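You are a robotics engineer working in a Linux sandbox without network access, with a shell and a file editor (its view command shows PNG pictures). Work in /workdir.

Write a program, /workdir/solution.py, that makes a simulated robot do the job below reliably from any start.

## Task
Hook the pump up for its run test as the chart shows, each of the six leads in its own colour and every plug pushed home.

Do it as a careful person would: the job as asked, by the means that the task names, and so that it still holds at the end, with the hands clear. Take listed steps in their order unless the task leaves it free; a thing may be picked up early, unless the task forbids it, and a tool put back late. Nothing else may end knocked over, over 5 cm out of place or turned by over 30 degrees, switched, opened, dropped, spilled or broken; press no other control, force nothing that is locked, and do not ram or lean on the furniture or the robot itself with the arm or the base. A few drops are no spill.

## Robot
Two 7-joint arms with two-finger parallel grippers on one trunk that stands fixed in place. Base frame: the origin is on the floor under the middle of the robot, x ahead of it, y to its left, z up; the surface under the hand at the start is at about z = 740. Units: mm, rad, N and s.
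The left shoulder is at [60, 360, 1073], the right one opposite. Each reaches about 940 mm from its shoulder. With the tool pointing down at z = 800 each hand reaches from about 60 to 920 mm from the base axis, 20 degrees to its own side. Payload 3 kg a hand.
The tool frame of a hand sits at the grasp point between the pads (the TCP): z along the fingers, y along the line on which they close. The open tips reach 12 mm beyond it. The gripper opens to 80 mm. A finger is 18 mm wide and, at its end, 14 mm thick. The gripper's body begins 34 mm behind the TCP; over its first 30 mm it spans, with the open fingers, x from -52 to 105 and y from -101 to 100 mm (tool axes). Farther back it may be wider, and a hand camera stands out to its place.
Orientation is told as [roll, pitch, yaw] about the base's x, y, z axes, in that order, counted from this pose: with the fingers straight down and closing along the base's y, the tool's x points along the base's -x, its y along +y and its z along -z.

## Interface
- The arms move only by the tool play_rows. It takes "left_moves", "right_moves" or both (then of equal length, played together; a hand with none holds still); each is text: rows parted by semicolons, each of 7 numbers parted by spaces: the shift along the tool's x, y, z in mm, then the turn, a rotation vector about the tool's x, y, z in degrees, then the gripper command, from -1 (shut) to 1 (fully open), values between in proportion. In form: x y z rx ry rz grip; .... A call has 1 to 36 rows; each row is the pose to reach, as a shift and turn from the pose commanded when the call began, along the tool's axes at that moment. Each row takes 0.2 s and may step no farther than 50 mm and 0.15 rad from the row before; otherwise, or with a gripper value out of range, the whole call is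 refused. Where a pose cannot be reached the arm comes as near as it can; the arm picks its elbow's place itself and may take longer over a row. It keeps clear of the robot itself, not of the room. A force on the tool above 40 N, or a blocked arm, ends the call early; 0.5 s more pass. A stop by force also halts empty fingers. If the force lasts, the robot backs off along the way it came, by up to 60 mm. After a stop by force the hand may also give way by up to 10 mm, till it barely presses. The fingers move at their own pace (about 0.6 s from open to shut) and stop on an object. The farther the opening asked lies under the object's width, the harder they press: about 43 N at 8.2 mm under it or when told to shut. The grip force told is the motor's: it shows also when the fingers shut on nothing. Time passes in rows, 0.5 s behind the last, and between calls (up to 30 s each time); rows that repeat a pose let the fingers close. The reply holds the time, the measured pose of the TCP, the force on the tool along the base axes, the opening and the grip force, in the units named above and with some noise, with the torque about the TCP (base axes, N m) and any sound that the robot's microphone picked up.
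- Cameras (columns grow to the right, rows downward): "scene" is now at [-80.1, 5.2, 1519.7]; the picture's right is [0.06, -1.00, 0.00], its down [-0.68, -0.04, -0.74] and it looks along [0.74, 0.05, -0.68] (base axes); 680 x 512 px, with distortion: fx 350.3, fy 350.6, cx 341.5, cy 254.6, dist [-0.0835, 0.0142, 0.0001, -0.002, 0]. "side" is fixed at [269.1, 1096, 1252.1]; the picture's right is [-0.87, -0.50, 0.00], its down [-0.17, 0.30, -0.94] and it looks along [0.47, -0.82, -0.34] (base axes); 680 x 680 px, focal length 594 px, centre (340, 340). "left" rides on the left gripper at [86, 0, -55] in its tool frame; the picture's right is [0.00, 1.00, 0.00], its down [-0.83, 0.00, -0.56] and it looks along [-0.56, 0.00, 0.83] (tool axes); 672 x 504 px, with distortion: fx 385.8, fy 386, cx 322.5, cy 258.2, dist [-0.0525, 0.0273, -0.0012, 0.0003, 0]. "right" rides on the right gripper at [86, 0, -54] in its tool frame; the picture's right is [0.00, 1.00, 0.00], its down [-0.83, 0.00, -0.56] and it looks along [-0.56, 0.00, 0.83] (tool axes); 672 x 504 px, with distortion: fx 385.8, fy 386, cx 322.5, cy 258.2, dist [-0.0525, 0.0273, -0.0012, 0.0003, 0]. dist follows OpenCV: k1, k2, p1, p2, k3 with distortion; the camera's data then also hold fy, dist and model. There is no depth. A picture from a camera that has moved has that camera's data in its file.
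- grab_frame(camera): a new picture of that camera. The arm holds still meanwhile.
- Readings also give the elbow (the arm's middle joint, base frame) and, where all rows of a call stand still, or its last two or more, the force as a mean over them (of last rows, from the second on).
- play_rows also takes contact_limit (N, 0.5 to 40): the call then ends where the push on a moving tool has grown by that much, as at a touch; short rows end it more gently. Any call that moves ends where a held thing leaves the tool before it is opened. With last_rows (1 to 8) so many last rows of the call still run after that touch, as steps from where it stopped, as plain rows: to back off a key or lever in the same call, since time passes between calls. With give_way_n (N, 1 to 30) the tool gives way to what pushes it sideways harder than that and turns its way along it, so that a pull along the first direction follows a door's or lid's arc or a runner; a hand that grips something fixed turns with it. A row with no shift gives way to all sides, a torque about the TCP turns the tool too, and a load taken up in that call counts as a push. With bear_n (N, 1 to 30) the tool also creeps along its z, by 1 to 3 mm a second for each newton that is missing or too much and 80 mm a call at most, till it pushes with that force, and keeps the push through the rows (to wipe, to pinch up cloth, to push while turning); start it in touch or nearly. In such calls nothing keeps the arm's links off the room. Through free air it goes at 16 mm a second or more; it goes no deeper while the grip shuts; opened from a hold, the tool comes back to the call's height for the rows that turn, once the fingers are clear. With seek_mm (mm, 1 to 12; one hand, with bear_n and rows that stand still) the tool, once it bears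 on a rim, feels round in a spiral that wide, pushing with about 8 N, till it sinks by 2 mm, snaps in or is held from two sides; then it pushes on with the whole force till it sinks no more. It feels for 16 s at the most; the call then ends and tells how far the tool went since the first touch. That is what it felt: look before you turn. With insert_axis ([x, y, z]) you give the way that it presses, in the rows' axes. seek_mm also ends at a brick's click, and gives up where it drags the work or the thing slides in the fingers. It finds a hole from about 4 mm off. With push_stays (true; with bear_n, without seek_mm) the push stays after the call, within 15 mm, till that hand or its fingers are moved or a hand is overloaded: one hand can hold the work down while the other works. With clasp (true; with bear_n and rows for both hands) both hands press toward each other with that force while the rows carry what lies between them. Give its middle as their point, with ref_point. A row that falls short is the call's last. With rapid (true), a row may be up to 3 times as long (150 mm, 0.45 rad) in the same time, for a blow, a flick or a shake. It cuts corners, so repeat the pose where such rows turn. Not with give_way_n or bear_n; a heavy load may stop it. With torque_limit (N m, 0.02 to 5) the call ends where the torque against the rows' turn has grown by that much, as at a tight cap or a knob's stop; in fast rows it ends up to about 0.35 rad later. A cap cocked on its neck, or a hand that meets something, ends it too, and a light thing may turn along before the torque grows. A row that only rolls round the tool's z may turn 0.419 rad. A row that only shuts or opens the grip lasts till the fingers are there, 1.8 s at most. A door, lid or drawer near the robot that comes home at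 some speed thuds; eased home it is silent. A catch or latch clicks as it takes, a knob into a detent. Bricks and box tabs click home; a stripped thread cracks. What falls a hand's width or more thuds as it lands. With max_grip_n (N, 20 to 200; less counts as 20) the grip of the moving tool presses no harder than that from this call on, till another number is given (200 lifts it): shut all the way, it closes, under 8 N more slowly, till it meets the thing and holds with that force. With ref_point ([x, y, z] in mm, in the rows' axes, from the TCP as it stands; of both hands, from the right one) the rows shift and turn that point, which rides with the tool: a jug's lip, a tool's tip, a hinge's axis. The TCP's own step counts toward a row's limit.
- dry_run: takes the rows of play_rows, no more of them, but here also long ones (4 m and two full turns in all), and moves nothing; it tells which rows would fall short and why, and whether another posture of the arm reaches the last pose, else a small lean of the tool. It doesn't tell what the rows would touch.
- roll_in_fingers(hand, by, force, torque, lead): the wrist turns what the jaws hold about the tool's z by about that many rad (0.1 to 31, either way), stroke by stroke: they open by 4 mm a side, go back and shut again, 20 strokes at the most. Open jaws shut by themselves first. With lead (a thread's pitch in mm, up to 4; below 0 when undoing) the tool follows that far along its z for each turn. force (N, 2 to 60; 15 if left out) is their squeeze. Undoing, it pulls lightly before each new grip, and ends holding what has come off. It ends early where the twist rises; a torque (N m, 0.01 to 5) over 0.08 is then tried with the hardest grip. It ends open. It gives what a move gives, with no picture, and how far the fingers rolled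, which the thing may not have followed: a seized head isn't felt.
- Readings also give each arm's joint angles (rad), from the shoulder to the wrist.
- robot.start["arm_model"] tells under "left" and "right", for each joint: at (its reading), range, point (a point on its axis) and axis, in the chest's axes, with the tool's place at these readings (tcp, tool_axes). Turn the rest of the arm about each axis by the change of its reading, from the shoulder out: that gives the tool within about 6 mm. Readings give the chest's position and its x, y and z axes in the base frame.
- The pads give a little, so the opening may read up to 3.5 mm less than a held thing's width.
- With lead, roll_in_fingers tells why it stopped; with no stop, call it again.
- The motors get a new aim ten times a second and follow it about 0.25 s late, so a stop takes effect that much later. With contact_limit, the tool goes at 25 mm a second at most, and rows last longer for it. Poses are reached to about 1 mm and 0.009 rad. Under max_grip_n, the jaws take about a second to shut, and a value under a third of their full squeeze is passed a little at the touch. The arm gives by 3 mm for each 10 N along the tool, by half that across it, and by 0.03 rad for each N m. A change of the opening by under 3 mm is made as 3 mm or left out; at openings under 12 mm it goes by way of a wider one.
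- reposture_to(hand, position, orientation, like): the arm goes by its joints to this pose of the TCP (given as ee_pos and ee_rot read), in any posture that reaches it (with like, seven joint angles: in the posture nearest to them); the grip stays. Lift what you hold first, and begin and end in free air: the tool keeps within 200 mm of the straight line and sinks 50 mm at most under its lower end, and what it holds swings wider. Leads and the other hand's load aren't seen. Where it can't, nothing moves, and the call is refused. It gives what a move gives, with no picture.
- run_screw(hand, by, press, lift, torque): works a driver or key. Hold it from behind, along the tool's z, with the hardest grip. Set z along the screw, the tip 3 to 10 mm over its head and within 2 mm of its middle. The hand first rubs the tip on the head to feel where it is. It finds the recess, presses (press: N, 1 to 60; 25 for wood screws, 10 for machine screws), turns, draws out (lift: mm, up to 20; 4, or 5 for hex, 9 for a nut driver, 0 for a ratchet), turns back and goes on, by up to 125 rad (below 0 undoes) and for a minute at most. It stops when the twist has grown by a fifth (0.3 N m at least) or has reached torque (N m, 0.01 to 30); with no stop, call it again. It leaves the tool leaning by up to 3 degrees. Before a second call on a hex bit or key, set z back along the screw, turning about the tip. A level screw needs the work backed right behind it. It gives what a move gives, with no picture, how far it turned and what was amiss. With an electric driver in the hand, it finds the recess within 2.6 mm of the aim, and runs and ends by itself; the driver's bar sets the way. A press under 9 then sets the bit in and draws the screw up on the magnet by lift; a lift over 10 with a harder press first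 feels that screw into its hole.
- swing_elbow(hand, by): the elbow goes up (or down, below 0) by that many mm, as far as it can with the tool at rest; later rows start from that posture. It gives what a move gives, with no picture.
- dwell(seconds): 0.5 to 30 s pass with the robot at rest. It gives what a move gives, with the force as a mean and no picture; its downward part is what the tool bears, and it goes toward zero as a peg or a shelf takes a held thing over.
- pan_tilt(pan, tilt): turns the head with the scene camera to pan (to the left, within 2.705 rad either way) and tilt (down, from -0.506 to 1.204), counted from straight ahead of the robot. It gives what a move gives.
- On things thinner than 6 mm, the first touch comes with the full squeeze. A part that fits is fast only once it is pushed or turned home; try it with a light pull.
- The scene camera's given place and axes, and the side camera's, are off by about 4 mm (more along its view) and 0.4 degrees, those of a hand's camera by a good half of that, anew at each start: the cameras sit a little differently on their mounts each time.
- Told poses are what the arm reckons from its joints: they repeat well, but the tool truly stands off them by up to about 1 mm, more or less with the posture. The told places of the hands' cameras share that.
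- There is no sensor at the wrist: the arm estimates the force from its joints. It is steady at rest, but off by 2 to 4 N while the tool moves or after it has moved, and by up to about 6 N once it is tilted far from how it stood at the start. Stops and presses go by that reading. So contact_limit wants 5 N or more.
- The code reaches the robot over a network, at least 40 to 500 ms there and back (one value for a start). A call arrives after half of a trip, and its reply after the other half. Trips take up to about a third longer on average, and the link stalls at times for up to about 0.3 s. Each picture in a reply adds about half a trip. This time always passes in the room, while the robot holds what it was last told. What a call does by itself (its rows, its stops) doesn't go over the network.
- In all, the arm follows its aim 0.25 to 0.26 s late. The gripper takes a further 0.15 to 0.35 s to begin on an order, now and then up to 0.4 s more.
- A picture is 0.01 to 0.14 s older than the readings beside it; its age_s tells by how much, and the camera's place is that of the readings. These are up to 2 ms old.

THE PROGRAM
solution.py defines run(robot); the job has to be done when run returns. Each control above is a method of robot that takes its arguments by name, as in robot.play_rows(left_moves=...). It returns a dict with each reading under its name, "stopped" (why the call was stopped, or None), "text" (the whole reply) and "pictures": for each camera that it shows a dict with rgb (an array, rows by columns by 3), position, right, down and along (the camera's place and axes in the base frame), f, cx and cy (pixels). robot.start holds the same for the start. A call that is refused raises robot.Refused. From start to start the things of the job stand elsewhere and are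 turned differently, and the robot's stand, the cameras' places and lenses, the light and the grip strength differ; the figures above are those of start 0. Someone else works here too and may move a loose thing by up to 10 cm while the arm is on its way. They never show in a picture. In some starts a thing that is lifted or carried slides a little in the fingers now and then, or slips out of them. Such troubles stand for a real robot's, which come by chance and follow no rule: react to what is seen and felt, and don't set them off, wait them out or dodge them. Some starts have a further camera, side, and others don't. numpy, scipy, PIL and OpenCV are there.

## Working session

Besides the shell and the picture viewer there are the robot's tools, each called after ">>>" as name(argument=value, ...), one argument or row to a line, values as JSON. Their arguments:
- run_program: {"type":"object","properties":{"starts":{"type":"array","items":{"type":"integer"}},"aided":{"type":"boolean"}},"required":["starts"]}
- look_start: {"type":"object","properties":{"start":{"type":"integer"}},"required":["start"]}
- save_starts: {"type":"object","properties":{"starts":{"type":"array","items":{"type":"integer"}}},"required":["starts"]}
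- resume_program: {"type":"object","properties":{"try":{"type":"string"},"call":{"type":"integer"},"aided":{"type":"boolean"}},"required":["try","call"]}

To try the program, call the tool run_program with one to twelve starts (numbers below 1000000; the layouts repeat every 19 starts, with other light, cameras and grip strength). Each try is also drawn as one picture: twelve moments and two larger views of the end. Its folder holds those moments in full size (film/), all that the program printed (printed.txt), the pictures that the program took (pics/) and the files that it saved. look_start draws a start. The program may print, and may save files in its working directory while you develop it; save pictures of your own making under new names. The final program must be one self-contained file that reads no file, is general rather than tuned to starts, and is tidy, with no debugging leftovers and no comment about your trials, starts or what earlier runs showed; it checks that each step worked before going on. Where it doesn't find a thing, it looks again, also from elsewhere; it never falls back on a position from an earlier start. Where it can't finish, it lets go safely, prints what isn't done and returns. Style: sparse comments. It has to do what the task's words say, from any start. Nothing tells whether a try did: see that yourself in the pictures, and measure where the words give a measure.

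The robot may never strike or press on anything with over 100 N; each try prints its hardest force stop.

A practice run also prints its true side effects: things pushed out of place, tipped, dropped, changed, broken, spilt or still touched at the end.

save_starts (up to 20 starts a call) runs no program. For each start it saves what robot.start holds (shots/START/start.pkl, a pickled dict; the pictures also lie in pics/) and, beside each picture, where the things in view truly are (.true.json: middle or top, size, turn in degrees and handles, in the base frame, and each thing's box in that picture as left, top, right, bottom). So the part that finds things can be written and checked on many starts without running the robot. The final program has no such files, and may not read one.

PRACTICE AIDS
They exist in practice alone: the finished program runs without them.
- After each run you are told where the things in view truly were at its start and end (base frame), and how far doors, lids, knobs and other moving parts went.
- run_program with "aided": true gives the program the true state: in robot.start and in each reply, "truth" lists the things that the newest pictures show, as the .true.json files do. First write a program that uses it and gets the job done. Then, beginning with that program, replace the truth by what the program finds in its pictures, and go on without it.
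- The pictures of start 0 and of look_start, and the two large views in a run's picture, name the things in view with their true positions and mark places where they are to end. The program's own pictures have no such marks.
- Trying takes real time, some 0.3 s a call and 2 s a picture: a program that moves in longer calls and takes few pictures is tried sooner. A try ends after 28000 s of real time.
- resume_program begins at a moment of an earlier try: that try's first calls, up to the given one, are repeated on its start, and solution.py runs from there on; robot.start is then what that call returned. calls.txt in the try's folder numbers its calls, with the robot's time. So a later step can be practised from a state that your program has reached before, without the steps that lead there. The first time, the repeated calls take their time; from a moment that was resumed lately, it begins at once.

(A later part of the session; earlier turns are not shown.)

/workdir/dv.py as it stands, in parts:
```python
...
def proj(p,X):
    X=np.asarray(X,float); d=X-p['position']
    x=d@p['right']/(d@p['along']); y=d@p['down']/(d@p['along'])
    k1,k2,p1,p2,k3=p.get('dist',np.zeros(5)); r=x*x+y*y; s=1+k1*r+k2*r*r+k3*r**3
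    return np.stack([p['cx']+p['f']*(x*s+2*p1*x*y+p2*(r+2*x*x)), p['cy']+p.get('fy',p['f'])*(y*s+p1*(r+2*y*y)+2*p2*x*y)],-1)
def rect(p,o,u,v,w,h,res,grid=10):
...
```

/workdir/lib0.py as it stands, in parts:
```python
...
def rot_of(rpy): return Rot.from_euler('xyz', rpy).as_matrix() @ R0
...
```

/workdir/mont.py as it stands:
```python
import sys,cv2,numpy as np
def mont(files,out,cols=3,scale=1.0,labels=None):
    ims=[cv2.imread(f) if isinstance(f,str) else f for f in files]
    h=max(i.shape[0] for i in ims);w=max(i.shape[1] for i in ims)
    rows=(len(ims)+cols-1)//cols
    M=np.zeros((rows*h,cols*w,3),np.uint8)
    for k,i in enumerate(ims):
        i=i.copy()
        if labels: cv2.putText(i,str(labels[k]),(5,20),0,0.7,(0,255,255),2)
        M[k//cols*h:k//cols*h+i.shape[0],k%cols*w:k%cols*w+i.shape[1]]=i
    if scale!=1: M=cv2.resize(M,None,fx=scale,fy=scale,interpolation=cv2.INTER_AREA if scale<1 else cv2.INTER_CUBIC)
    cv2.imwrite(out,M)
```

View /workdir/v/h.png

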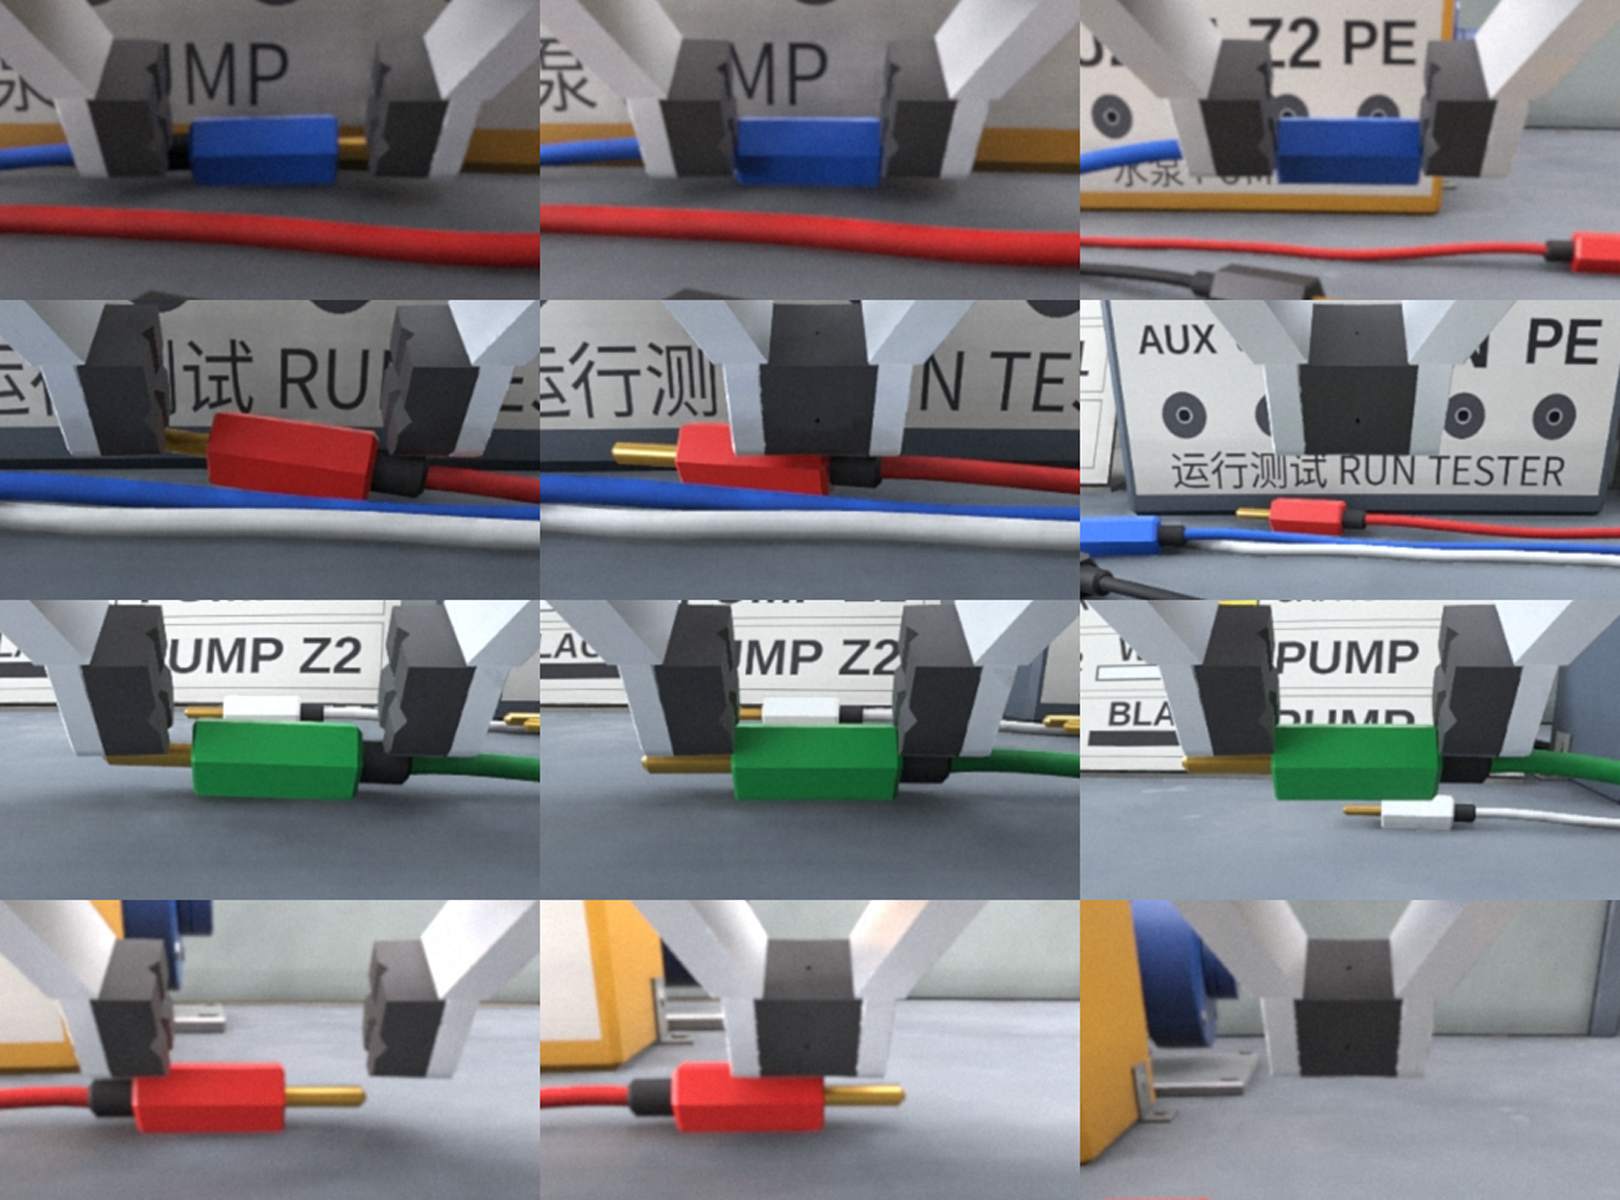

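```bash
cd /workdir
cat > chk.py <<'E'
from dv import *
from lib0 import rot_of
ims=[];ch=[]
for i in range(19):
    s=pickle.load(open(f'shots/{i}/start.pkl','rb'))
    o=[]
    for h in ('left','right'):
        p=s['pictures'][h];R=rot_of(s[h+'_ee_rot'])
        o.append((R.T@(p['position']-s[h+'_ee_pos'])).round(1).tolist()+(R.T@p['along']).round(3).tolist()+[p['f'],p['cx'],p['cy']])
    if i<5: print(i,*o)
    dy=-300 if i==18 else 0
    a=rect(s['pictures']['left'],[785,380+dy,825],[0,-1,0],[0,0,-1],380,70,.5,0)
    b=rect(s['pictures']['right'],[785,0+dy,825],[0,-1,0],[0,0,-1],380,70,.5,0)
    ims.append(np.hstack([a,b]))
    a=rect(s['pictures']['left'],[900,700+dy,740],[0,-1,0],[-1,0,0],700,400,2,50)
    b=rect(s['pictures']['right'],[900,0+dy,740],[0,-1,0],[-1,0,0],700,400,2,50)
    ch.append(np.hstack([a,b]))
mont(ims,'v/h.png',cols=2,scale=.62,labels=list(range(19)))
mont(ch,'v/h2.png',cols=3,scale=.95,labels=list(range(19)))
E
python3 chk.py
```

```text
0 [86.2, -0.3, -54.2, -0.563, -0.001, 0.826, 385.8, 322.5, 258.2] [86.0, 0.2, -54.7, -0.563, -0.0, 0.827, 385.8, 322.5, 258.2]
1 [85.7, -0.9, -54.6, -0.562, -0.003, 0.827, 385.8, 322.5, 258.2] [86.1, -0.3, -54.7, -0.562, -0.002, 0.827, 385.8, 322.5, 258.2]
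2 [85.3, -0.7, -54.5, -0.562, -0.0, 0.827, 385.8, 322.5, 258.2] [85.7, -0.4, -54.7, -0.562, -0.0, 0.827, 385.8, 322.5, 258.2]
3 [85.6, 0.7, -54.2, -0.563, 0.0, 0.827, 385.8, 322.5, 258.2] [85.3, 0.3, -54.6, -0.563, 0.001, 0.826, 385.8, 322.5, 258.2]
4 [84.8, 0.4, -54.2, -0.562, 0.0, 0.827, 385.8, 322.5, 258.2] [85.2, -0.3, -54.5, -0.563, 0.0, 0.826, 385.8, 322.5, 258.2]
```

View /workdir/v/h.png

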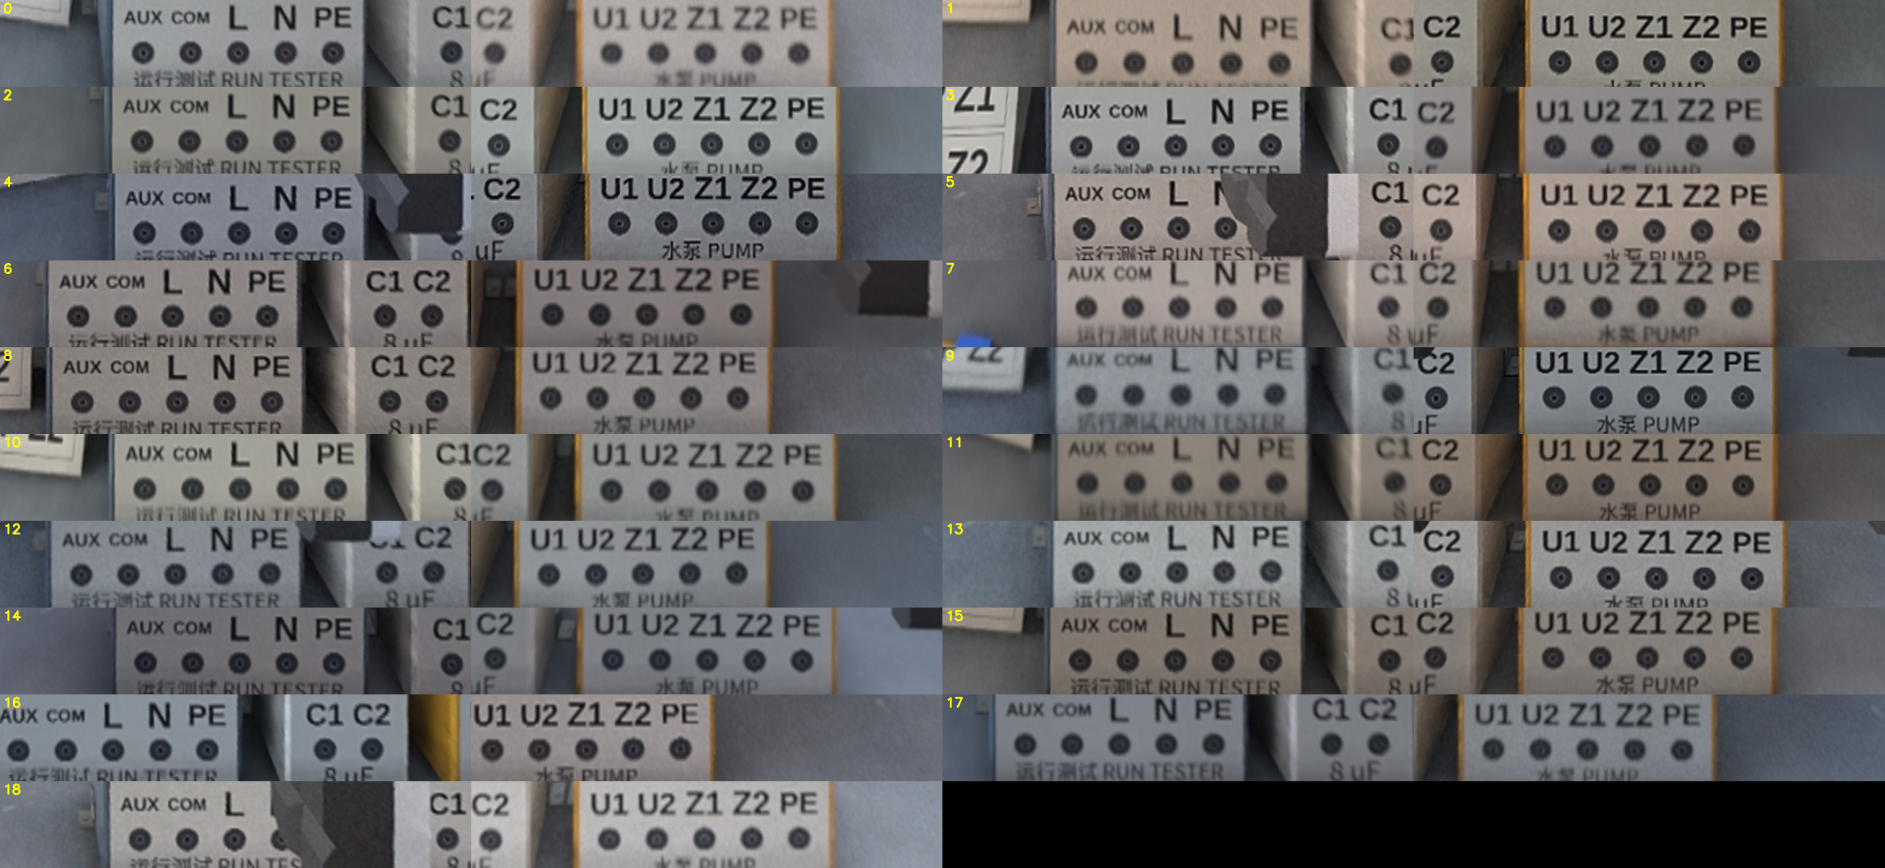

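View /workdir/v/h2.png

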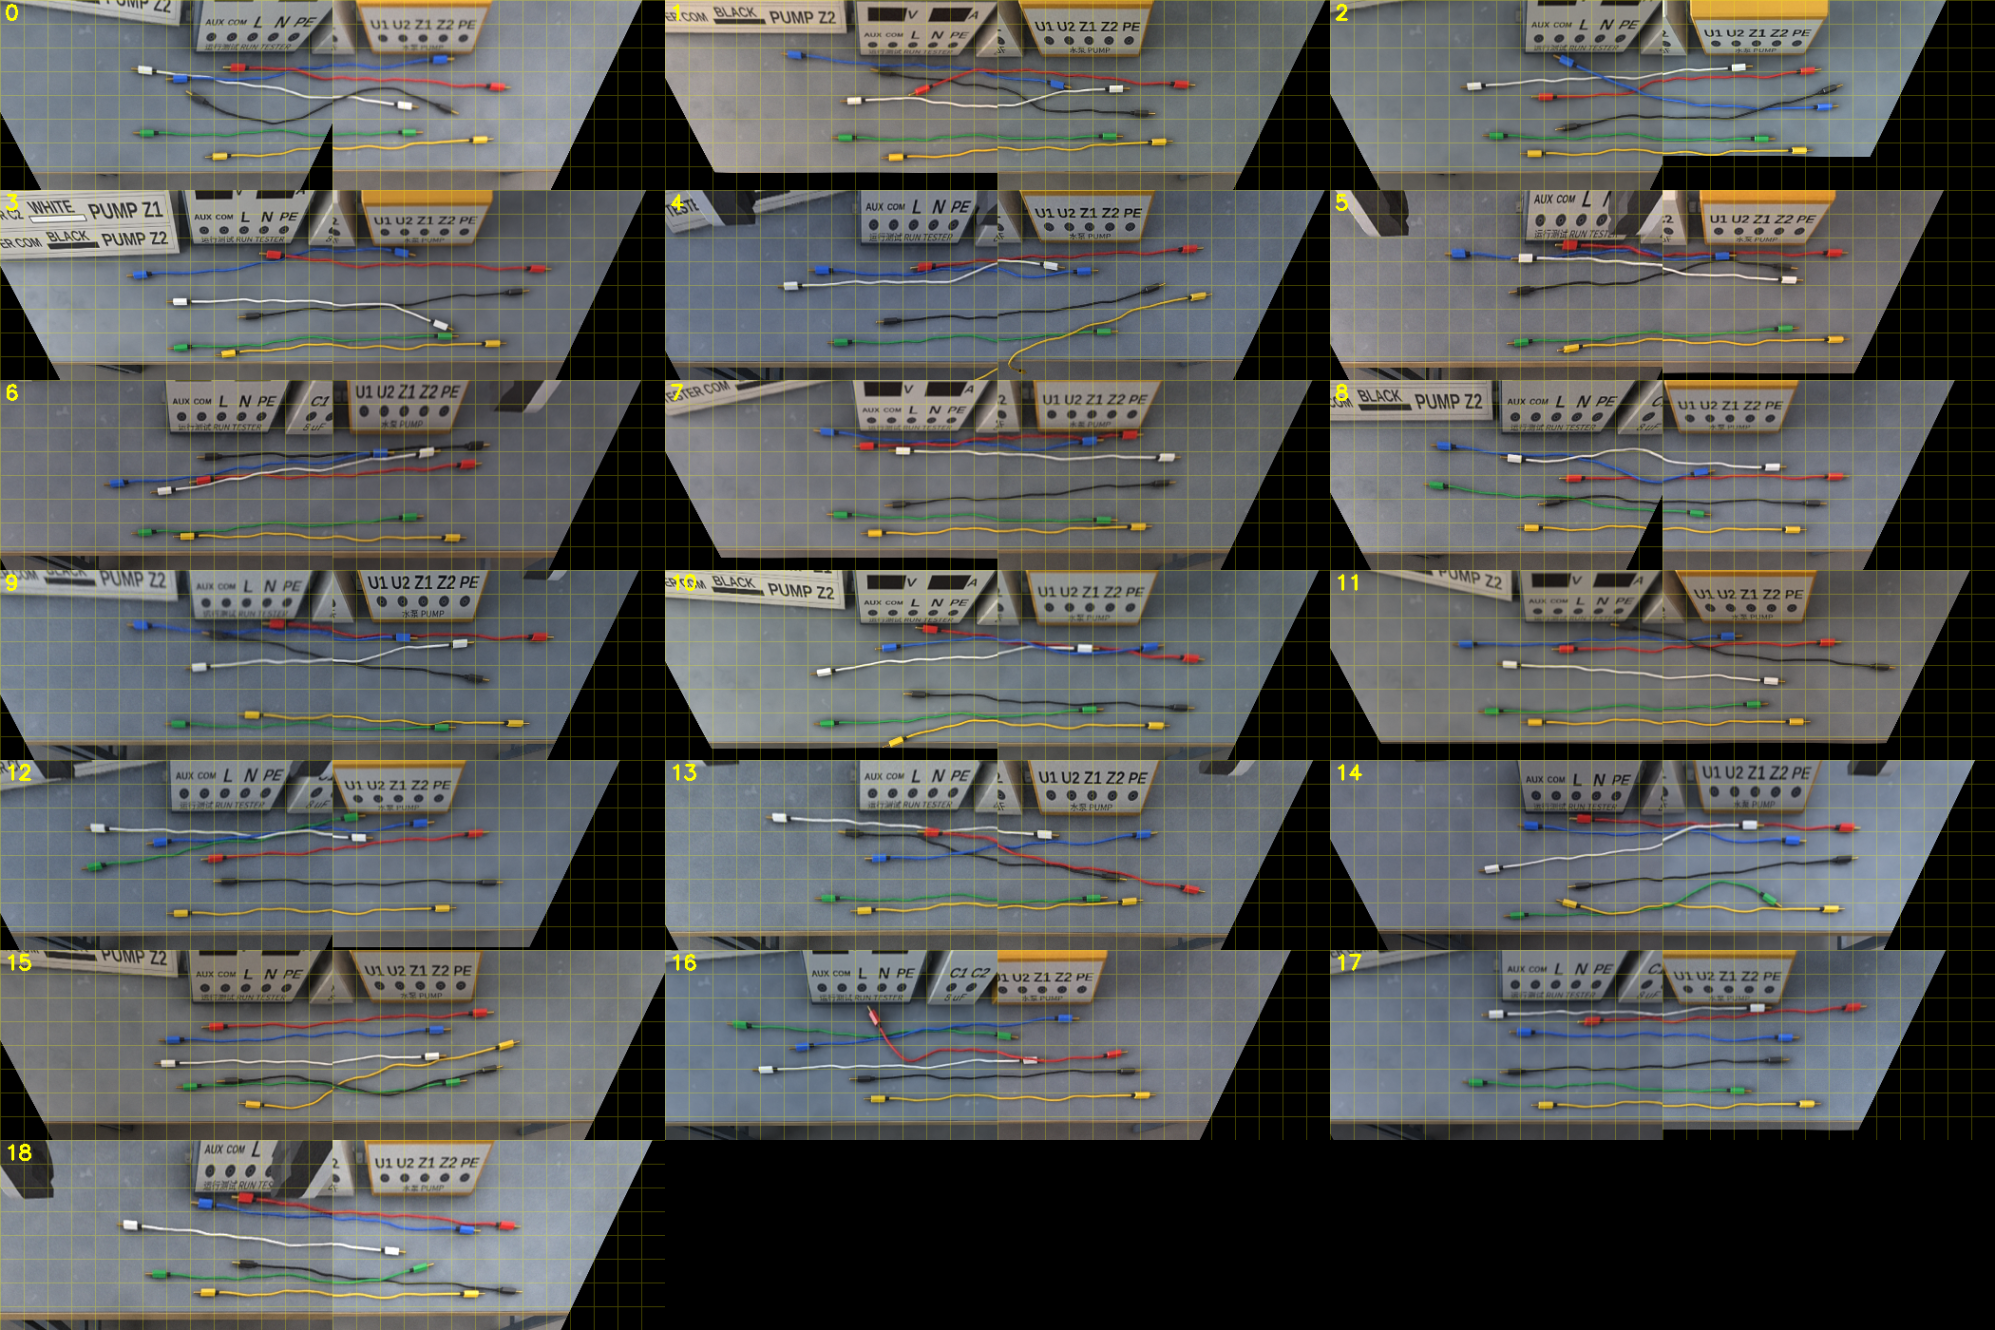

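```bash
cd /workdir
cat > chk.py <<'E'
from dv import *
import json,collections
ims=[]
st=collections.defaultdict(list)
for i in range(19):
    s=pickle.load(open(f'shots/{i}/start.pkl','rb'))
    dy={18:-300,16:100,6:50,8:50,12:50,17:50}.get(i,0)
    p=s['pictures']['side']; u,v=proj(p,[900,500+dy,850]).astype(int)
    ims.append(cv2.getRectSubPix(np.ascontiguousarray(p['rgb'][...,::-1]),(330,280),(float(u),float(v))))
    for h in ('left','right'):
        p=s['pictures'][h]; im=p['rgb'].astype(np.float32)
        for t in json.load(open(f'shots/{i}/pics/000_{h}.true.json'))['things']:
            if 'plug' in t['name'] and 'box' in t and t['tilt']>80:
                u,v=proj(p,t['centre']).round().astype(int)
                if 30<u<640 and 30<v<360:
                    bg=np.median(im[max(v-40,0):v+15,u-30:u+30].reshape(-1,3),0)
                    st[t['name'][:3]].append(np.median(im[v-2:v+3,u-3:u+4].reshape(-1,3),0)/bg); st['bg'].append(bg)
for k,v in st.items(): print(k,len(v),*np.percentile(v,[5,50,95],axis=0).round(2))
mont(ims,'v/h.png',cols=7,scale=.85,labels=list(range(19)))
E
python3 chk.py
```

```text
red 51 [1.56 0.35 0.31] [1.82 0.48 0.43] [2.19 0.73 0.68]
bg 213 [83.  85.6 88.6] [103. 108. 115.] [132.4 138.4 145.8]
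blu 42 [0.34 0.72 1.44] [0.49 0.92 1.67] [0.63 1.03 1.89]
gre 40 [0.33 1.14 0.53] [0.48 1.35 0.7 ] [0.67 1.52 0.95]
yel 37 [1.73 1.38 0.26] [2.01 1.62 0.53] [2.25 1.8  0.74]
whi 43 [1.76 1.65 1.51] [2.04 1.93 1.78] [2.3  2.3  2.16]
```

View /workdir/v/h.png

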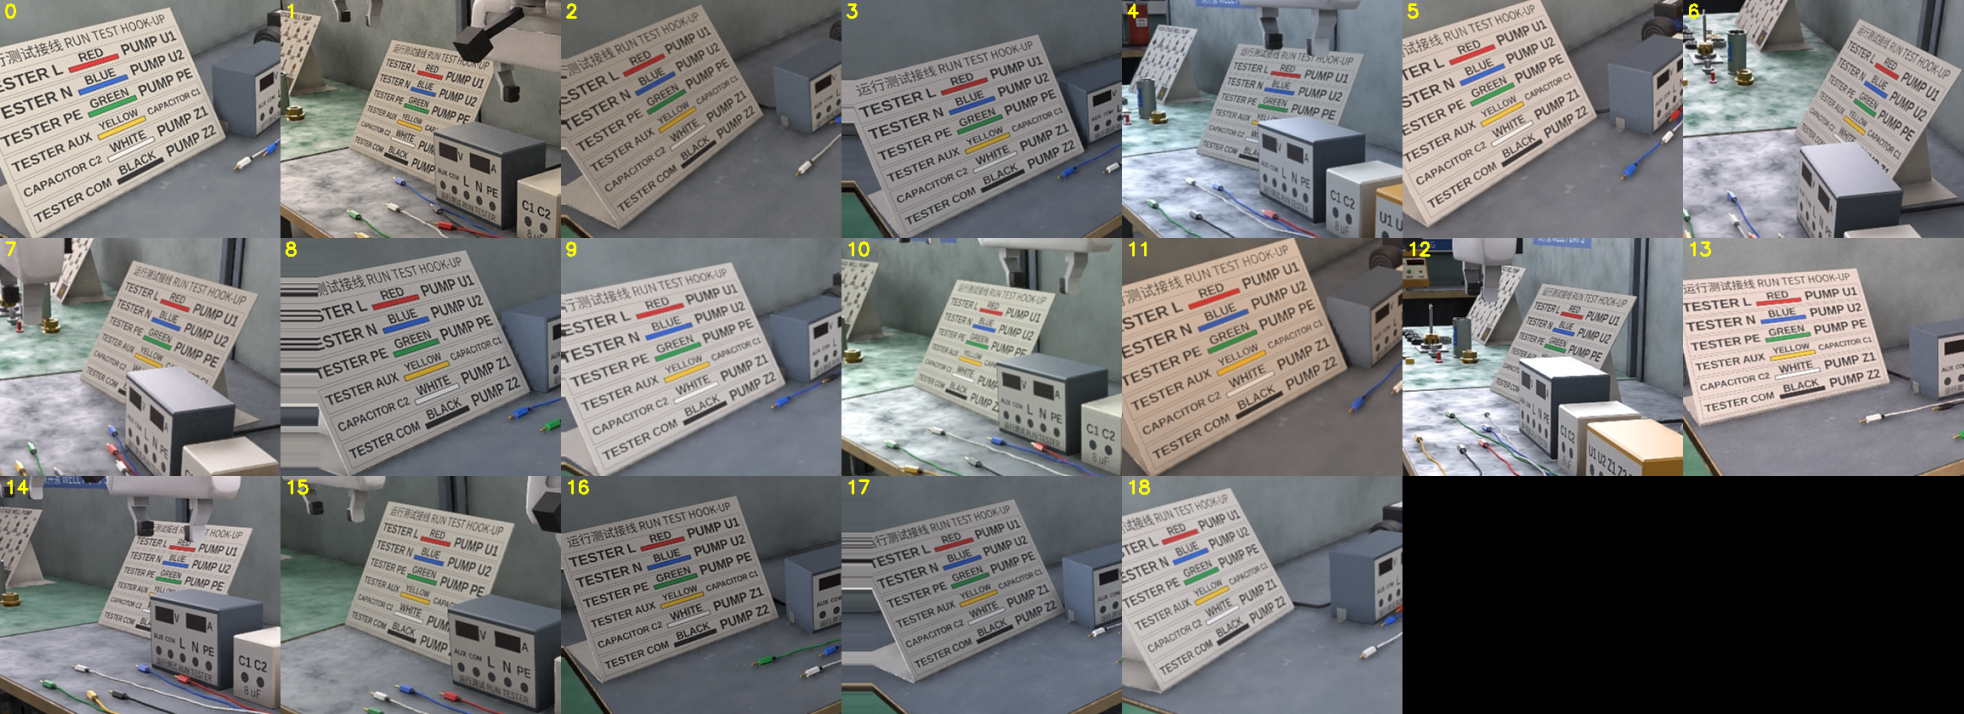

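```bash
cd /workdir; mkdir -p src
cat > src/a_base.py <<'E'
"""Hook the pump up for its run test: six leads, twelve plugs, as the chart shows."""
import re
from collections import namedtuple

import cv2
import numpy as np
from scipy import ndimage
from scipy.spatial.transform import Rotation

CHART = {
    "red": ("tester L", "pump U1"),
    "blue": ("tester N", "pump U2"),
    "green": ("tester PE", "pump PE"),
    "yellow": ("tester AUX", "capacitor C1"),
    "white": ("capacitor C2", "pump Z1"),
    "black": ("tester COM", "pump Z2"),
}
COLOURS = list(CHART)
HANDS = {"left": 1, "right": -1}

# The rig's frame: on the bench under the middle of the socket row, x into the boxes, y to the left.
SOCKETS = {
    "tester AUX": 266, "tester COM": 228, "tester L": 190, "tester N": 152, "tester PE": 114,
    "capacitor C1": 19, "capacitor C2": -19,
    "pump U1": -114, "pump U2": -152, "pump Z1": -190, "pump Z2": -228, "pump PE": -266,
}
SOCKET_Z, SOCKET_RADIUS = 42.0, 9.0
BOXES = ((87, 293, 142), (-51, 51, 107), (-293, -87, 107))  # y from, y to, height

# A plug's frame: in the middle of its hexagonal body, x toward the pin.
BODY_HALF, BODY_RADIUS, BODY_FLAT = 14.0, 6.9, 6.0
PIN_TIP, PIN_RADIUS = 30.0, 2.0
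BOOT_END, BOOT_RADIUS = -22.0, 3.5
CORD_RADIUS, CORD_LENGTH = 2.0, 510.0

# The hand, in tool axes.
PAD_HALF, PAD_TIP, PAD_TOP, PAD_THICK, FINGER_THICK = 9.0, 12.0, -6.5, 9.3, 14.0
TOOL_DOWN = np.diag([-1.0, 1.0, -1.0])
UP = np.array([0.0, 0.0, 1.0])


def vec(*values):
    return np.array(values, float)


def unit(v):
    return v / (np.linalg.norm(v, axis=-1, keepdims=True) + 1e-9)


def heading(direction):
    return np.degrees(np.arctan2(direction[1], direction[0]))


def toward(degrees):
    return vec(np.cos(np.radians(degrees)), np.sin(np.radians(degrees)), 0)


def wrap(degrees):
    return (degrees + 180) % 360 - 180


def turned(yaw=0.0, pitch=0.0, roll=0.0):
    """Axes whose x has this heading and rises by pitch (degrees)."""
    return Rotation.from_euler("xyz", [roll, -pitch, yaw], degrees=True).as_matrix()


def tool_axes(yaw, pitch):
    """The hand with its camera behind and its fingers slanting ahead by pitch."""
    return turned(yaw, pitch) @ TOOL_DOWN


class Pose(namedtuple("Pose", "p R")):
    def at(self, local):
        return np.asarray(local, float) @ self.R.T + self.p

    def local(self, points):
        return (np.asarray(points, float) - self.p) @ self.R

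    def then(self, other):
        return Pose(self.at(other.p), self.R @ other.R)

    def inverse(self):
        return Pose(-self.p @ self.R, self.R.T)

    def moved(self, shift):
        return Pose(self.p + shift, self.R)

    def nudged(self, step):
        """Shifted by step[:3] and turned by step[3:], along its own axes."""
        return Pose(self.at(step[:3]), self.R @ Rotation.from_rotvec(step[3:]).as_matrix())

    def swung(self, centre, rotvec):
        R = Rotation.from_rotvec(rotvec).as_matrix()
        return Pose(centre + R @ (self.p - centre), R @ self.R)


E
cat > src/b_fit.py <<'E'
# ---------------------------------------------------------------- pictures and model fitting

def sample(image, uv):
    uv = np.asarray(uv, np.float32)
    return cv2.remap(image, uv[..., 0], uv[..., 1], cv2.INTER_LINEAR, borderMode=cv2.BORDER_REPLICATE)


def disc(diameter):
    return cv2.getStructuringElement(cv2.MORPH_ELLIPSE, (diameter, diameter))


def cuboid(x, y, z):
    return np.array([(a, b, c) for a in x for b in y for c in z], float)


def finger_parts(gap):
    """The convex parts of both fingers, as corner points in tool axes."""
    parts = []
    for side in (1, -1):
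        tip = cuboid((-PAD_HALF, PAD_HALF), (0, FINGER_THICK), (PAD_TOP, PAD_TIP))
        shank = np.vstack([cuboid((-10, 10), (PAD_THICK, 16), (PAD_TOP,)), cuboid((-11, 11), (17, 27), (-25,))])
        root = cuboid((-11, 11), (11, 27), (-37, -25))
        parts += [(part + (0, gap / 2, 0)) * (1, side, 1) for part in (tip, shank, root)]
    return parts


class View:
    """A hand camera's picture, with the tool pose and finger gap at which it was taken."""

    def __init__(self, picture, tool, gap, mount_error):
        self.rgb = picture["rgb"].astype(np.float32)
        self.size = vec(*self.rgb.shape[1::-1])
        self.axes = np.array([picture["right"], picture["down"], picture["along"]], float)
        self.eye = np.asarray(picture["position"], float) + tool.R @ mount_error
        self.focal = vec(picture["f"], picture.get("fy", picture["f"]))
        self.centre = vec(picture["cx"], picture["cy"])
        self.dist = np.asarray(picture.get("dist", np.zeros(5)), float)
        self.tool, self.gap = tool, gap
        self.features = {}

    def project(self, points):
        c = (np.asarray(points, float) - self.eye) @ self.axes.T
        depth = np.maximum(c[..., 2], 1.0)
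        x, y = np.clip(c[..., 0] / depth, -1.6, 1.6), np.clip(c[..., 1] / depth, -1.6, 1.6)
        k1, k2, p1, p2, k3 = self.dist
        r = x * x + y * y
        s = 1 + r * (k1 + r * (k2 + r * k3))
        bent = [x * s + 2 * p1 * x * y + p2 * (r + 2 * x * x), y * s + p1 * (r + 2 * y * y) + 2 * p2 * x * y]
        return np.stack(bent, -1) * self.focal + self.centre

    def on_level(self, uv, z):
        K = np.array([[self.focal[0], 0, self.centre[0]], [0, self.focal[1], self.centre[1]], [0, 0, 1]])
        x, y = cv2.undistortPoints(np.array([[uv]], float), K, self.dist).ravel()
        ray = vec(x, y, 1) @ self.axes
        return self.eye + ray * (z - self.eye[2]) / min(ray[2], -1e-3)

    def shows(self, uv, border=3):
        return np.all((uv > border) & (uv < self.size - 1 - border), axis=-1)

    def fingers(self):
        return [self.project(self.tool.at(part)) for part in finger_parts(self.gap)]

    def feature(self, name):
        """A picture that is high where things have this colour."""
        if name not in self.features:
            r, g, b = cv2.split(cv2.GaussianBlur(self.rgb, (0, 0), 0.6))
            total = (r + g + b) / 3 + 15
            self.features[name] = {
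                "red": lambda: (r - np.maximum(g, b)) / total,
                "blue": lambda: (b - np.maximum(r, g)) / total * 1.5,
                "green": lambda: (g - np.maximum(r, b)) / total * 2,
                "yellow": lambda: (np.minimum(r, 1.3 * g) - b) / total,
                "white": lambda: np.log(np.minimum(np.minimum(r, g), b) + 15) * 1.3,
                "black": lambda: -np.log(np.maximum(np.maximum(r, g), b) + 15) * 1.6,
            }[name]().astype(np.float32)
        return self.features[name]


# Short straight edges in a model's frame, each with a point on its inner side and the colour there.
Edges = namedtuple("Edges", "start end inner colour")


def edges_along(corners, inner, colour, piece=4.0):
    points = [corners[0]]
    for a, b in zip(corners, corners[1:]):
        points += list(np.linspace(a, b, 1 + max(1, round(np.linalg.norm(b - a) / piece)))[1:])
    points = np.array(points)
    n = len(points) - 1
    return Edges(points[:-1], points[1:], np.tile(inner, (n, 1)), np.full(n, colour, object))


def joined(groups):
    return Edges(*(np.concatenate(parts) for parts in zip(*groups)))


def silhouette(view, pose, corners, colour, piece=4.0):
    order = cv2.convexHull(view.project(pose.at(corners)).astype(np.float32), returnPoints=False).ravel()
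    return edges_along(corners[np.append(order, order[0])], corners.mean(0), colour, piece)


def unhidden(view, pose, edges, covers, margin=2.0):
    """The edges that lie in the picture and clear of these convex picture regions."""
    uv = view.project(pose.at((edges.start + edges.end) / 2))
    keep = view.shows(uv)
    for cover in covers:
        hull = cv2.convexHull(cover.astype(np.float32))
        keep &= np.array([cv2.pointPolygonTest(hull, (u, v), True) < -margin for u, v in uv.tolist()], bool)
    return Edges(*(part[keep] for part in edges))


def measure_edges(view, pose, edges, reach):
    """Where the picture has each edge: its place, its outward normal and its strength."""
    a, b, inner = (view.project(pose.at(part)) for part in edges[:3])
    middle = view.project(pose.at((edges.start + edges.end) / 2))
    normal = unit((b - a)[:, ::-1] * (1, -1))
    normal *= np.where(np.sum(normal * (middle - inner), 1) < 0, -1, 1)[:, None]
    offsets = np.arange(-reach - 1.5, reach + 1.6, 0.5)
    profile = np.zeros((len(a), len(offsets)))
    for colour in set(edges.colour):
        chosen = edges.colour == colour
        for t in (-0.3, -0.1, 0.1, 0.3):
            uv = (middle + t * (b - a))[chosen, None] + offsets[:, None] * normal[chosen, None]
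            profile[chosen] += sample(view.feature(colour), uv) / 4
    drop, offsets = profile[:, :-4] - profile[:, 4:], offsets[2:-2]
    rows = np.arange(len(a))
    best = 1 + np.argmax((drop * (1 - 0.3 * (offsets / reach) ** 2))[:, 1:-1], 1)
    before, peak, after = (drop[rows, best + k] for k in (-1, 0, 1))
    fine = np.clip((before - after) / np.minimum(2 * (before - 2 * peak + after), -1e-6), -1, 1)
    strength = np.where((peak >= 0.9 * before) & (peak >= 0.9 * after), np.clip((peak - 0.03) / 0.15, 0, 1), 0)
    return middle + (offsets[best] + 0.5 * fine)[:, None] * normal, normal, strength


def align(views, outline, pose, spread, reaches):
    """Fits a model's pose to the pictures' edges; returns it and the share of edges that agree.

    outline(view, pose) gives the visible edges; spread is how far (mm, degrees) the pose may be off.
    """
    spread = np.append(spread[:3], np.radians(spread[3:]))
    start, step, share = pose, np.zeros(6), 0.0
    for reach in reaches:
        pose, found = start.nudged(step), []
        for view in views:
            edges = outline(view, pose)
            if len(edges.start):
                found.append((view, (edges.start + edges.end) / 2, *measure_edges(view, pose, edges, reach)))
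        if not found:
            return pose, 0.0

        def misses(trial):
            moved = start.nudged(trial)
            return np.concatenate([np.sum((v.project(moved.at(m)) - uv) * n, 1) for v, m, uv, n, _ in found])

        strength = np.concatenate([f[4] for f in found])
        miss = misses(step)
        J = np.stack([(misses(step + 0.01 * e) - miss) / 0.01 for e in np.diag(spread)], 1)
        for scale in (reach, reach / 2, max(reach / 4, 0.6), max(reach / 5, 0.6)):
            weight = strength / (1 + (miss / scale) ** 2) ** 2 / 0.6 ** 2
            change = np.linalg.solve(J.T @ (J * weight[:, None]) + np.eye(6), -J.T @ (weight * miss) - step / spread)
            step = step + change * spread
            miss = misses(step)
        share = float(np.mean((strength > 0.2) & (np.abs(miss) < 1.3)))
    return start.nudged(step), share


def pad_outline(view, pose):
    groups = []
    for side in (1, -1):
        near, far = side * (view.gap / 2 + 1.5), side * (view.gap / 2 + PAD_THICK)
        inner = vec(PAD_HALF, (near + far) / 2, 3)
        for ends in (((far, PAD_TOP + 2), (far, PAD_TIP - 2)), ((near, PAD_TIP), (far - 1.5 * side, PAD_TIP))):
            groups.append(edges_along(np.array([(PAD_HALF, y, z) for y, z in ends]), inner, "black", 2.5))
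    return joined(groups)


def ring(x, radius, count=12, centre=(0.0, 0.0)):
    angle = np.arange(count) * 2 * np.pi / count
    return np.stack([np.full(count, float(x)), centre[0] + radius * np.cos(angle), centre[1] + radius * np.sin(angle)], 1)


def socket_edges(name):
    corners = ring(0, SOCKET_RADIUS / np.cos(np.pi / 16), 16, (SOCKETS[name], SOCKET_Z))
    return edges_along(np.vstack([corners, corners[:1]]), corners.mean(0), "black")


def socket_spots(view, z):
    """Places at height z where the picture shows a dark disc of a socket's size."""
    dark = view.feature("black")
    mask = (cv2.morphologyEx(dark, cv2.MORPH_TOPHAT, disc(41)) > 0.75).astype(np.uint8)
    spots = []
    for contour in cv2.findContours(mask, cv2.RETR_LIST, cv2.CHAIN_APPROX_NONE)[0]:
        area = cv2.contourArea(contour)
        if area < 30 or area < 0.85 * cv2.contourArea(cv2.convexHull(contour)):
            continue
        spot = view.on_level(contour.mean((0, 1)), z)
        expected = cv2.contourArea(view.project(spot + ring(0, SOCKET_RADIUS)).astype(np.float32))
        if 0.6 * expected < area < 1.6 * expected:
            spots.append(spot)
    return spots


def find_rig(views, bench_z):
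    """The rig's pose from the pattern of its sockets, or None."""
    spots = np.array([s for view in views for s in socket_spots(view, bench_z + SOCKET_Z)]).reshape(-1, 3)
    row = vec(*SOCKETS.values())
    best, rig = 6.5, None
    for a in spots:
        for b in spots:
            if np.linalg.norm(a - b) < 100 or abs(wrap(heading(a - b) - 90)) > 35:
                continue
            axes = turned(heading(a - b) - 90)
            local = (spots - a) @ axes
            for y in row:
                miss = np.hypot(local[:, :1], local[:, 1:2] + y - row).min(0)
                score = np.sum(np.maximum(1 - (miss / 11) ** 2, 0))
                if score > best:
                    best, rig = score, Pose(a - axes @ vec(0, y, SOCKET_Z), axes)
    return rig


def fit_rig(views, rig, names, spread, reaches, covers=()):
    edges = joined([socket_edges(name) for name in names])
    return align(views, lambda view, pose: unhidden(view, pose, edges, view.fingers() + list(covers), 3),
                 rig, spread, reaches)


E
cat > t_pad.py <<'E'
exec(open('src/a_base.py').read()+open('src/b_fit.py').read())
import pickle
from mont import mont
def tool(s,h): return Pose(vec(*s[h+'_ee_pos']),Rotation.from_euler('xyz',s[h+'_ee_rot']).as_matrix()@TOOL_DOWN)
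E=[];M=[];ims=[]
for i in range(19):
    s=pickle.load(open(f'shots/{i}/start.pkl','rb')); vs=[];o=[]
    for h in HANDS:
        T=tool(s,h); p=s['pictures'][h]; M.append([*T.local(p['position']),*(T.R.T@p['along'])])
        v=View(p,T,80,np.zeros(3))
        q,sh=align([v],pad_outline,T,vec(3,3,3,.01,.01,.01),(20,10,4,2))
        e=-T.local(q.p); E.append(e); o+=[e.round(1),round(sh,2)]
        v=View(p,T,80,e); vs.append(v)
        if i<2:
            im=cv2.resize(p['rgb'][...,::-1],None,fx=3,fy=3,interpolation=cv2.INTER_CUBIC)
            for f in v.fingers(): cv2.polylines(im,[cv2.convexHull(((f+.5)*3-.5).round().astype(np.int32))],True,(0,255,0))
            ed=pad_outline(v,T)
            for a in v.project(T.at(ed.start)): cv2.circle(im,tuple(((a+.5)*3-.5).round().astype(int)),2,(0,0,255),-1)
            ims.append(im[1050:][::-1,::-1])
    rig=find_rig(vs,740)
    rr=[fit_rig([v],rig,SOCKETS,vec(5,5,5,.01,.01,.5),(8,4,2)) for v in vs]
    print(i,*o,rig.p.round(),*[(r[0].p.round(1).tolist(),round(float(heading(r[0].R[:,0])),2),round(r[1],2)) for r in rr])
print(np.mean(E,0),np.median(E,0),np.std(E,0)); print(np.mean(M,0),np.std(M,0))
mont(ims[:2],'v/h.png',cols=1,scale=.8)
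E
python3 t_pad.py
```

```text
0 [-1.6  1.6 -2.6] 0.61 [ 2.4 -0.2  0.1] 0.94 [786.  -0. 740.] ([785.7, 0.0, 744.2], -0.03, 1.0) ([785.8, 2.0, 736.1], -0.02, 0.86)
1 [-2.8  1.5  4. ] 0.83 [ 0.4  2.3 -1.6] 1.0 [780.   0. 740.] ([781.9, -1.0, 736.9], -0.17, 0.98) ([784.7, -1.8, 734.9], -0.1, 1.0)
2 [-1.5  0.7  3.6] 0.94 [1. 3. 1.] 1.0 [782.   1. 740.] ([785.8, 0.1, 736.4], 0.02, 1.0) ([782.9, -0.7, 736.6], 0.19, 1.0)
3 [-1.2 -3.1 -0.7] 0.89 [ 0.9 -0.5  0.4] 1.0 [782.  -1. 740.] ([785.4, -1.0, 738.4], 0.33, 1.0) ([783.2, -0.5, 734.7], 0.34, 1.0)
4 [ 0.7  0.7 -1.1] 1.0 [1.5 3.1 3.4] 1.0 [782.  -1. 740.] ([783.1, -1.6, 737.3], -0.05, 1.0) ([785.9, -1.7, 736.7], 0.04, 1.0)
5 [ 0.  -0.2  1.1] 0.94 [-1.2  0.7  2.4] 1.0 [783.  -3. 740.] ([785.1, -0.3, 738.8], 0.33, 1.0) ([785.5, -2.9, 736.2], -0.14, 1.0)
6 [-1.6 -2.2 -0.1] 0.94 [0.9 1.3 2.2] 1.0 [782.  49. 740.] ([786.5, 48.6, 738.6], 0.07, 1.0) ([784.1, 50.0, 737.1], 0.06, 1.0)
7 [ 2.4  1.5 -3.9] 0.67 [ 1.8 -1.6  2.3] 0.83 [786.  -2. 740.] ([786.6, -1.0, 743.3], 0.03, 0.96) ([787.3, -1.1, 738.1], 0.12, 0.98)
8 [-1.   3.3  3.7] 0.94 [3.4 0.1 2. ] 1.0 [782.  51. 740.] ([785.2, 51.0, 736.6], 0.14, 1.0) ([783.7, 50.8, 737.6], -0.05, 1.0)
9 [ 1.4 -0.4 -4.1] 0.56 [ 0.3 -0.7  4.8] 1.0 [787.  -2. 740.] ([785.1, -3.4, 748.1], 0.07, 0.88) ([784.8, 0.1, 737.4], 0.19, 1.0)
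10 [-3.   2.9  6.2] 1.0 [-3.4 -1.3  6.4] 0.94 [782.   1. 740.] ([785.4, 0.0, 736.7], -0.01, 1.0) ([784.6, -0.6, 735.2], -0.08, 0.99)
11 [-1.6  3.   6.1] 1.0 [3.3 1.1 0.6] 1.0 [784.   1. 740.] ([787.7, -1.1, 735.6], 0.02, 0.92) ([784.7, 1.2, 738.0], -0.09, 1.0)
12 [-0.3  1.3  2.2] 0.94 [ 1.7 -0.3  0.2] 1.0 [783.  50. 740.] ([786.9, 49.6, 737.6], 0.42, 1.0) ([784.0, 51.8, 737.5], 0.39, 1.0)
13 [0.7 0.1 2.4] 1.0 [-3.9  3.3  4.8] 1.0 [782.  -3. 740.] ([787.1, 0.3, 738.1], 0.37, 1.0) ([785.6, -2.1, 736.9], -0.42, 1.0)
14 [1.9 1.6 0.4] 1.0 [0.5 0.4 4.1] 0.83 [782.  -1. 740.] ([783.3, -1.7, 736.7], -0.33, 1.0) ([783.9, 0.5, 738.2], -0.31, 0.99)
15 [-1.8 -3.4  6.7] 1.0 [ 0.3 -1.   4.8] 1.0 [782.   0. 740.] ([784.3, -0.6, 736.7], -0.01, 1.0) ([784.9, 0.8, 737.5], 0.04, 1.0)
16 [-0.1  1.9  1.8] 1.0 [2.  1.2 0.8] 0.83 [782. 102. 740.] ([785.6, 100.8, 736.4], 0.18, 1.0) ([784.4, 98.6, 735.0], 0.3, 1.0)
17 [ 2.1  0.8 -3.3] 0.61 [ 0.3 -0.8  1.2] 1.0 [785.  48. 740.] ([783.7, 47.5, 745.4], -0.07, 1.0) ([786.3, 49.8, 736.1], -0.2, 0.94)
18 [-0.4 -2.8  1.5] 0.89 [-0.9 -1.9  3.1] 0.89 [ 779. -300.  740.] ([782.5, -300.8, 737.4], 0.23, 1.0) ([783.3, -299.3, 735.2], 0.32, 1.0)
[0.096793   0.45093224 1.75897969] [0.28076659 0.68508446 1.92666113] [1.79691655 1.78731427 2.75951052]
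[ 8.55309834e+01 -7.14846733e-02 -5.45255190e+01 -5.62603699e-01
 -8.53558749e-05  8.26733936e-01] [0.50012483 0.49243351 0.18603199 0.00076798 0.00107979 0.00053624]
```

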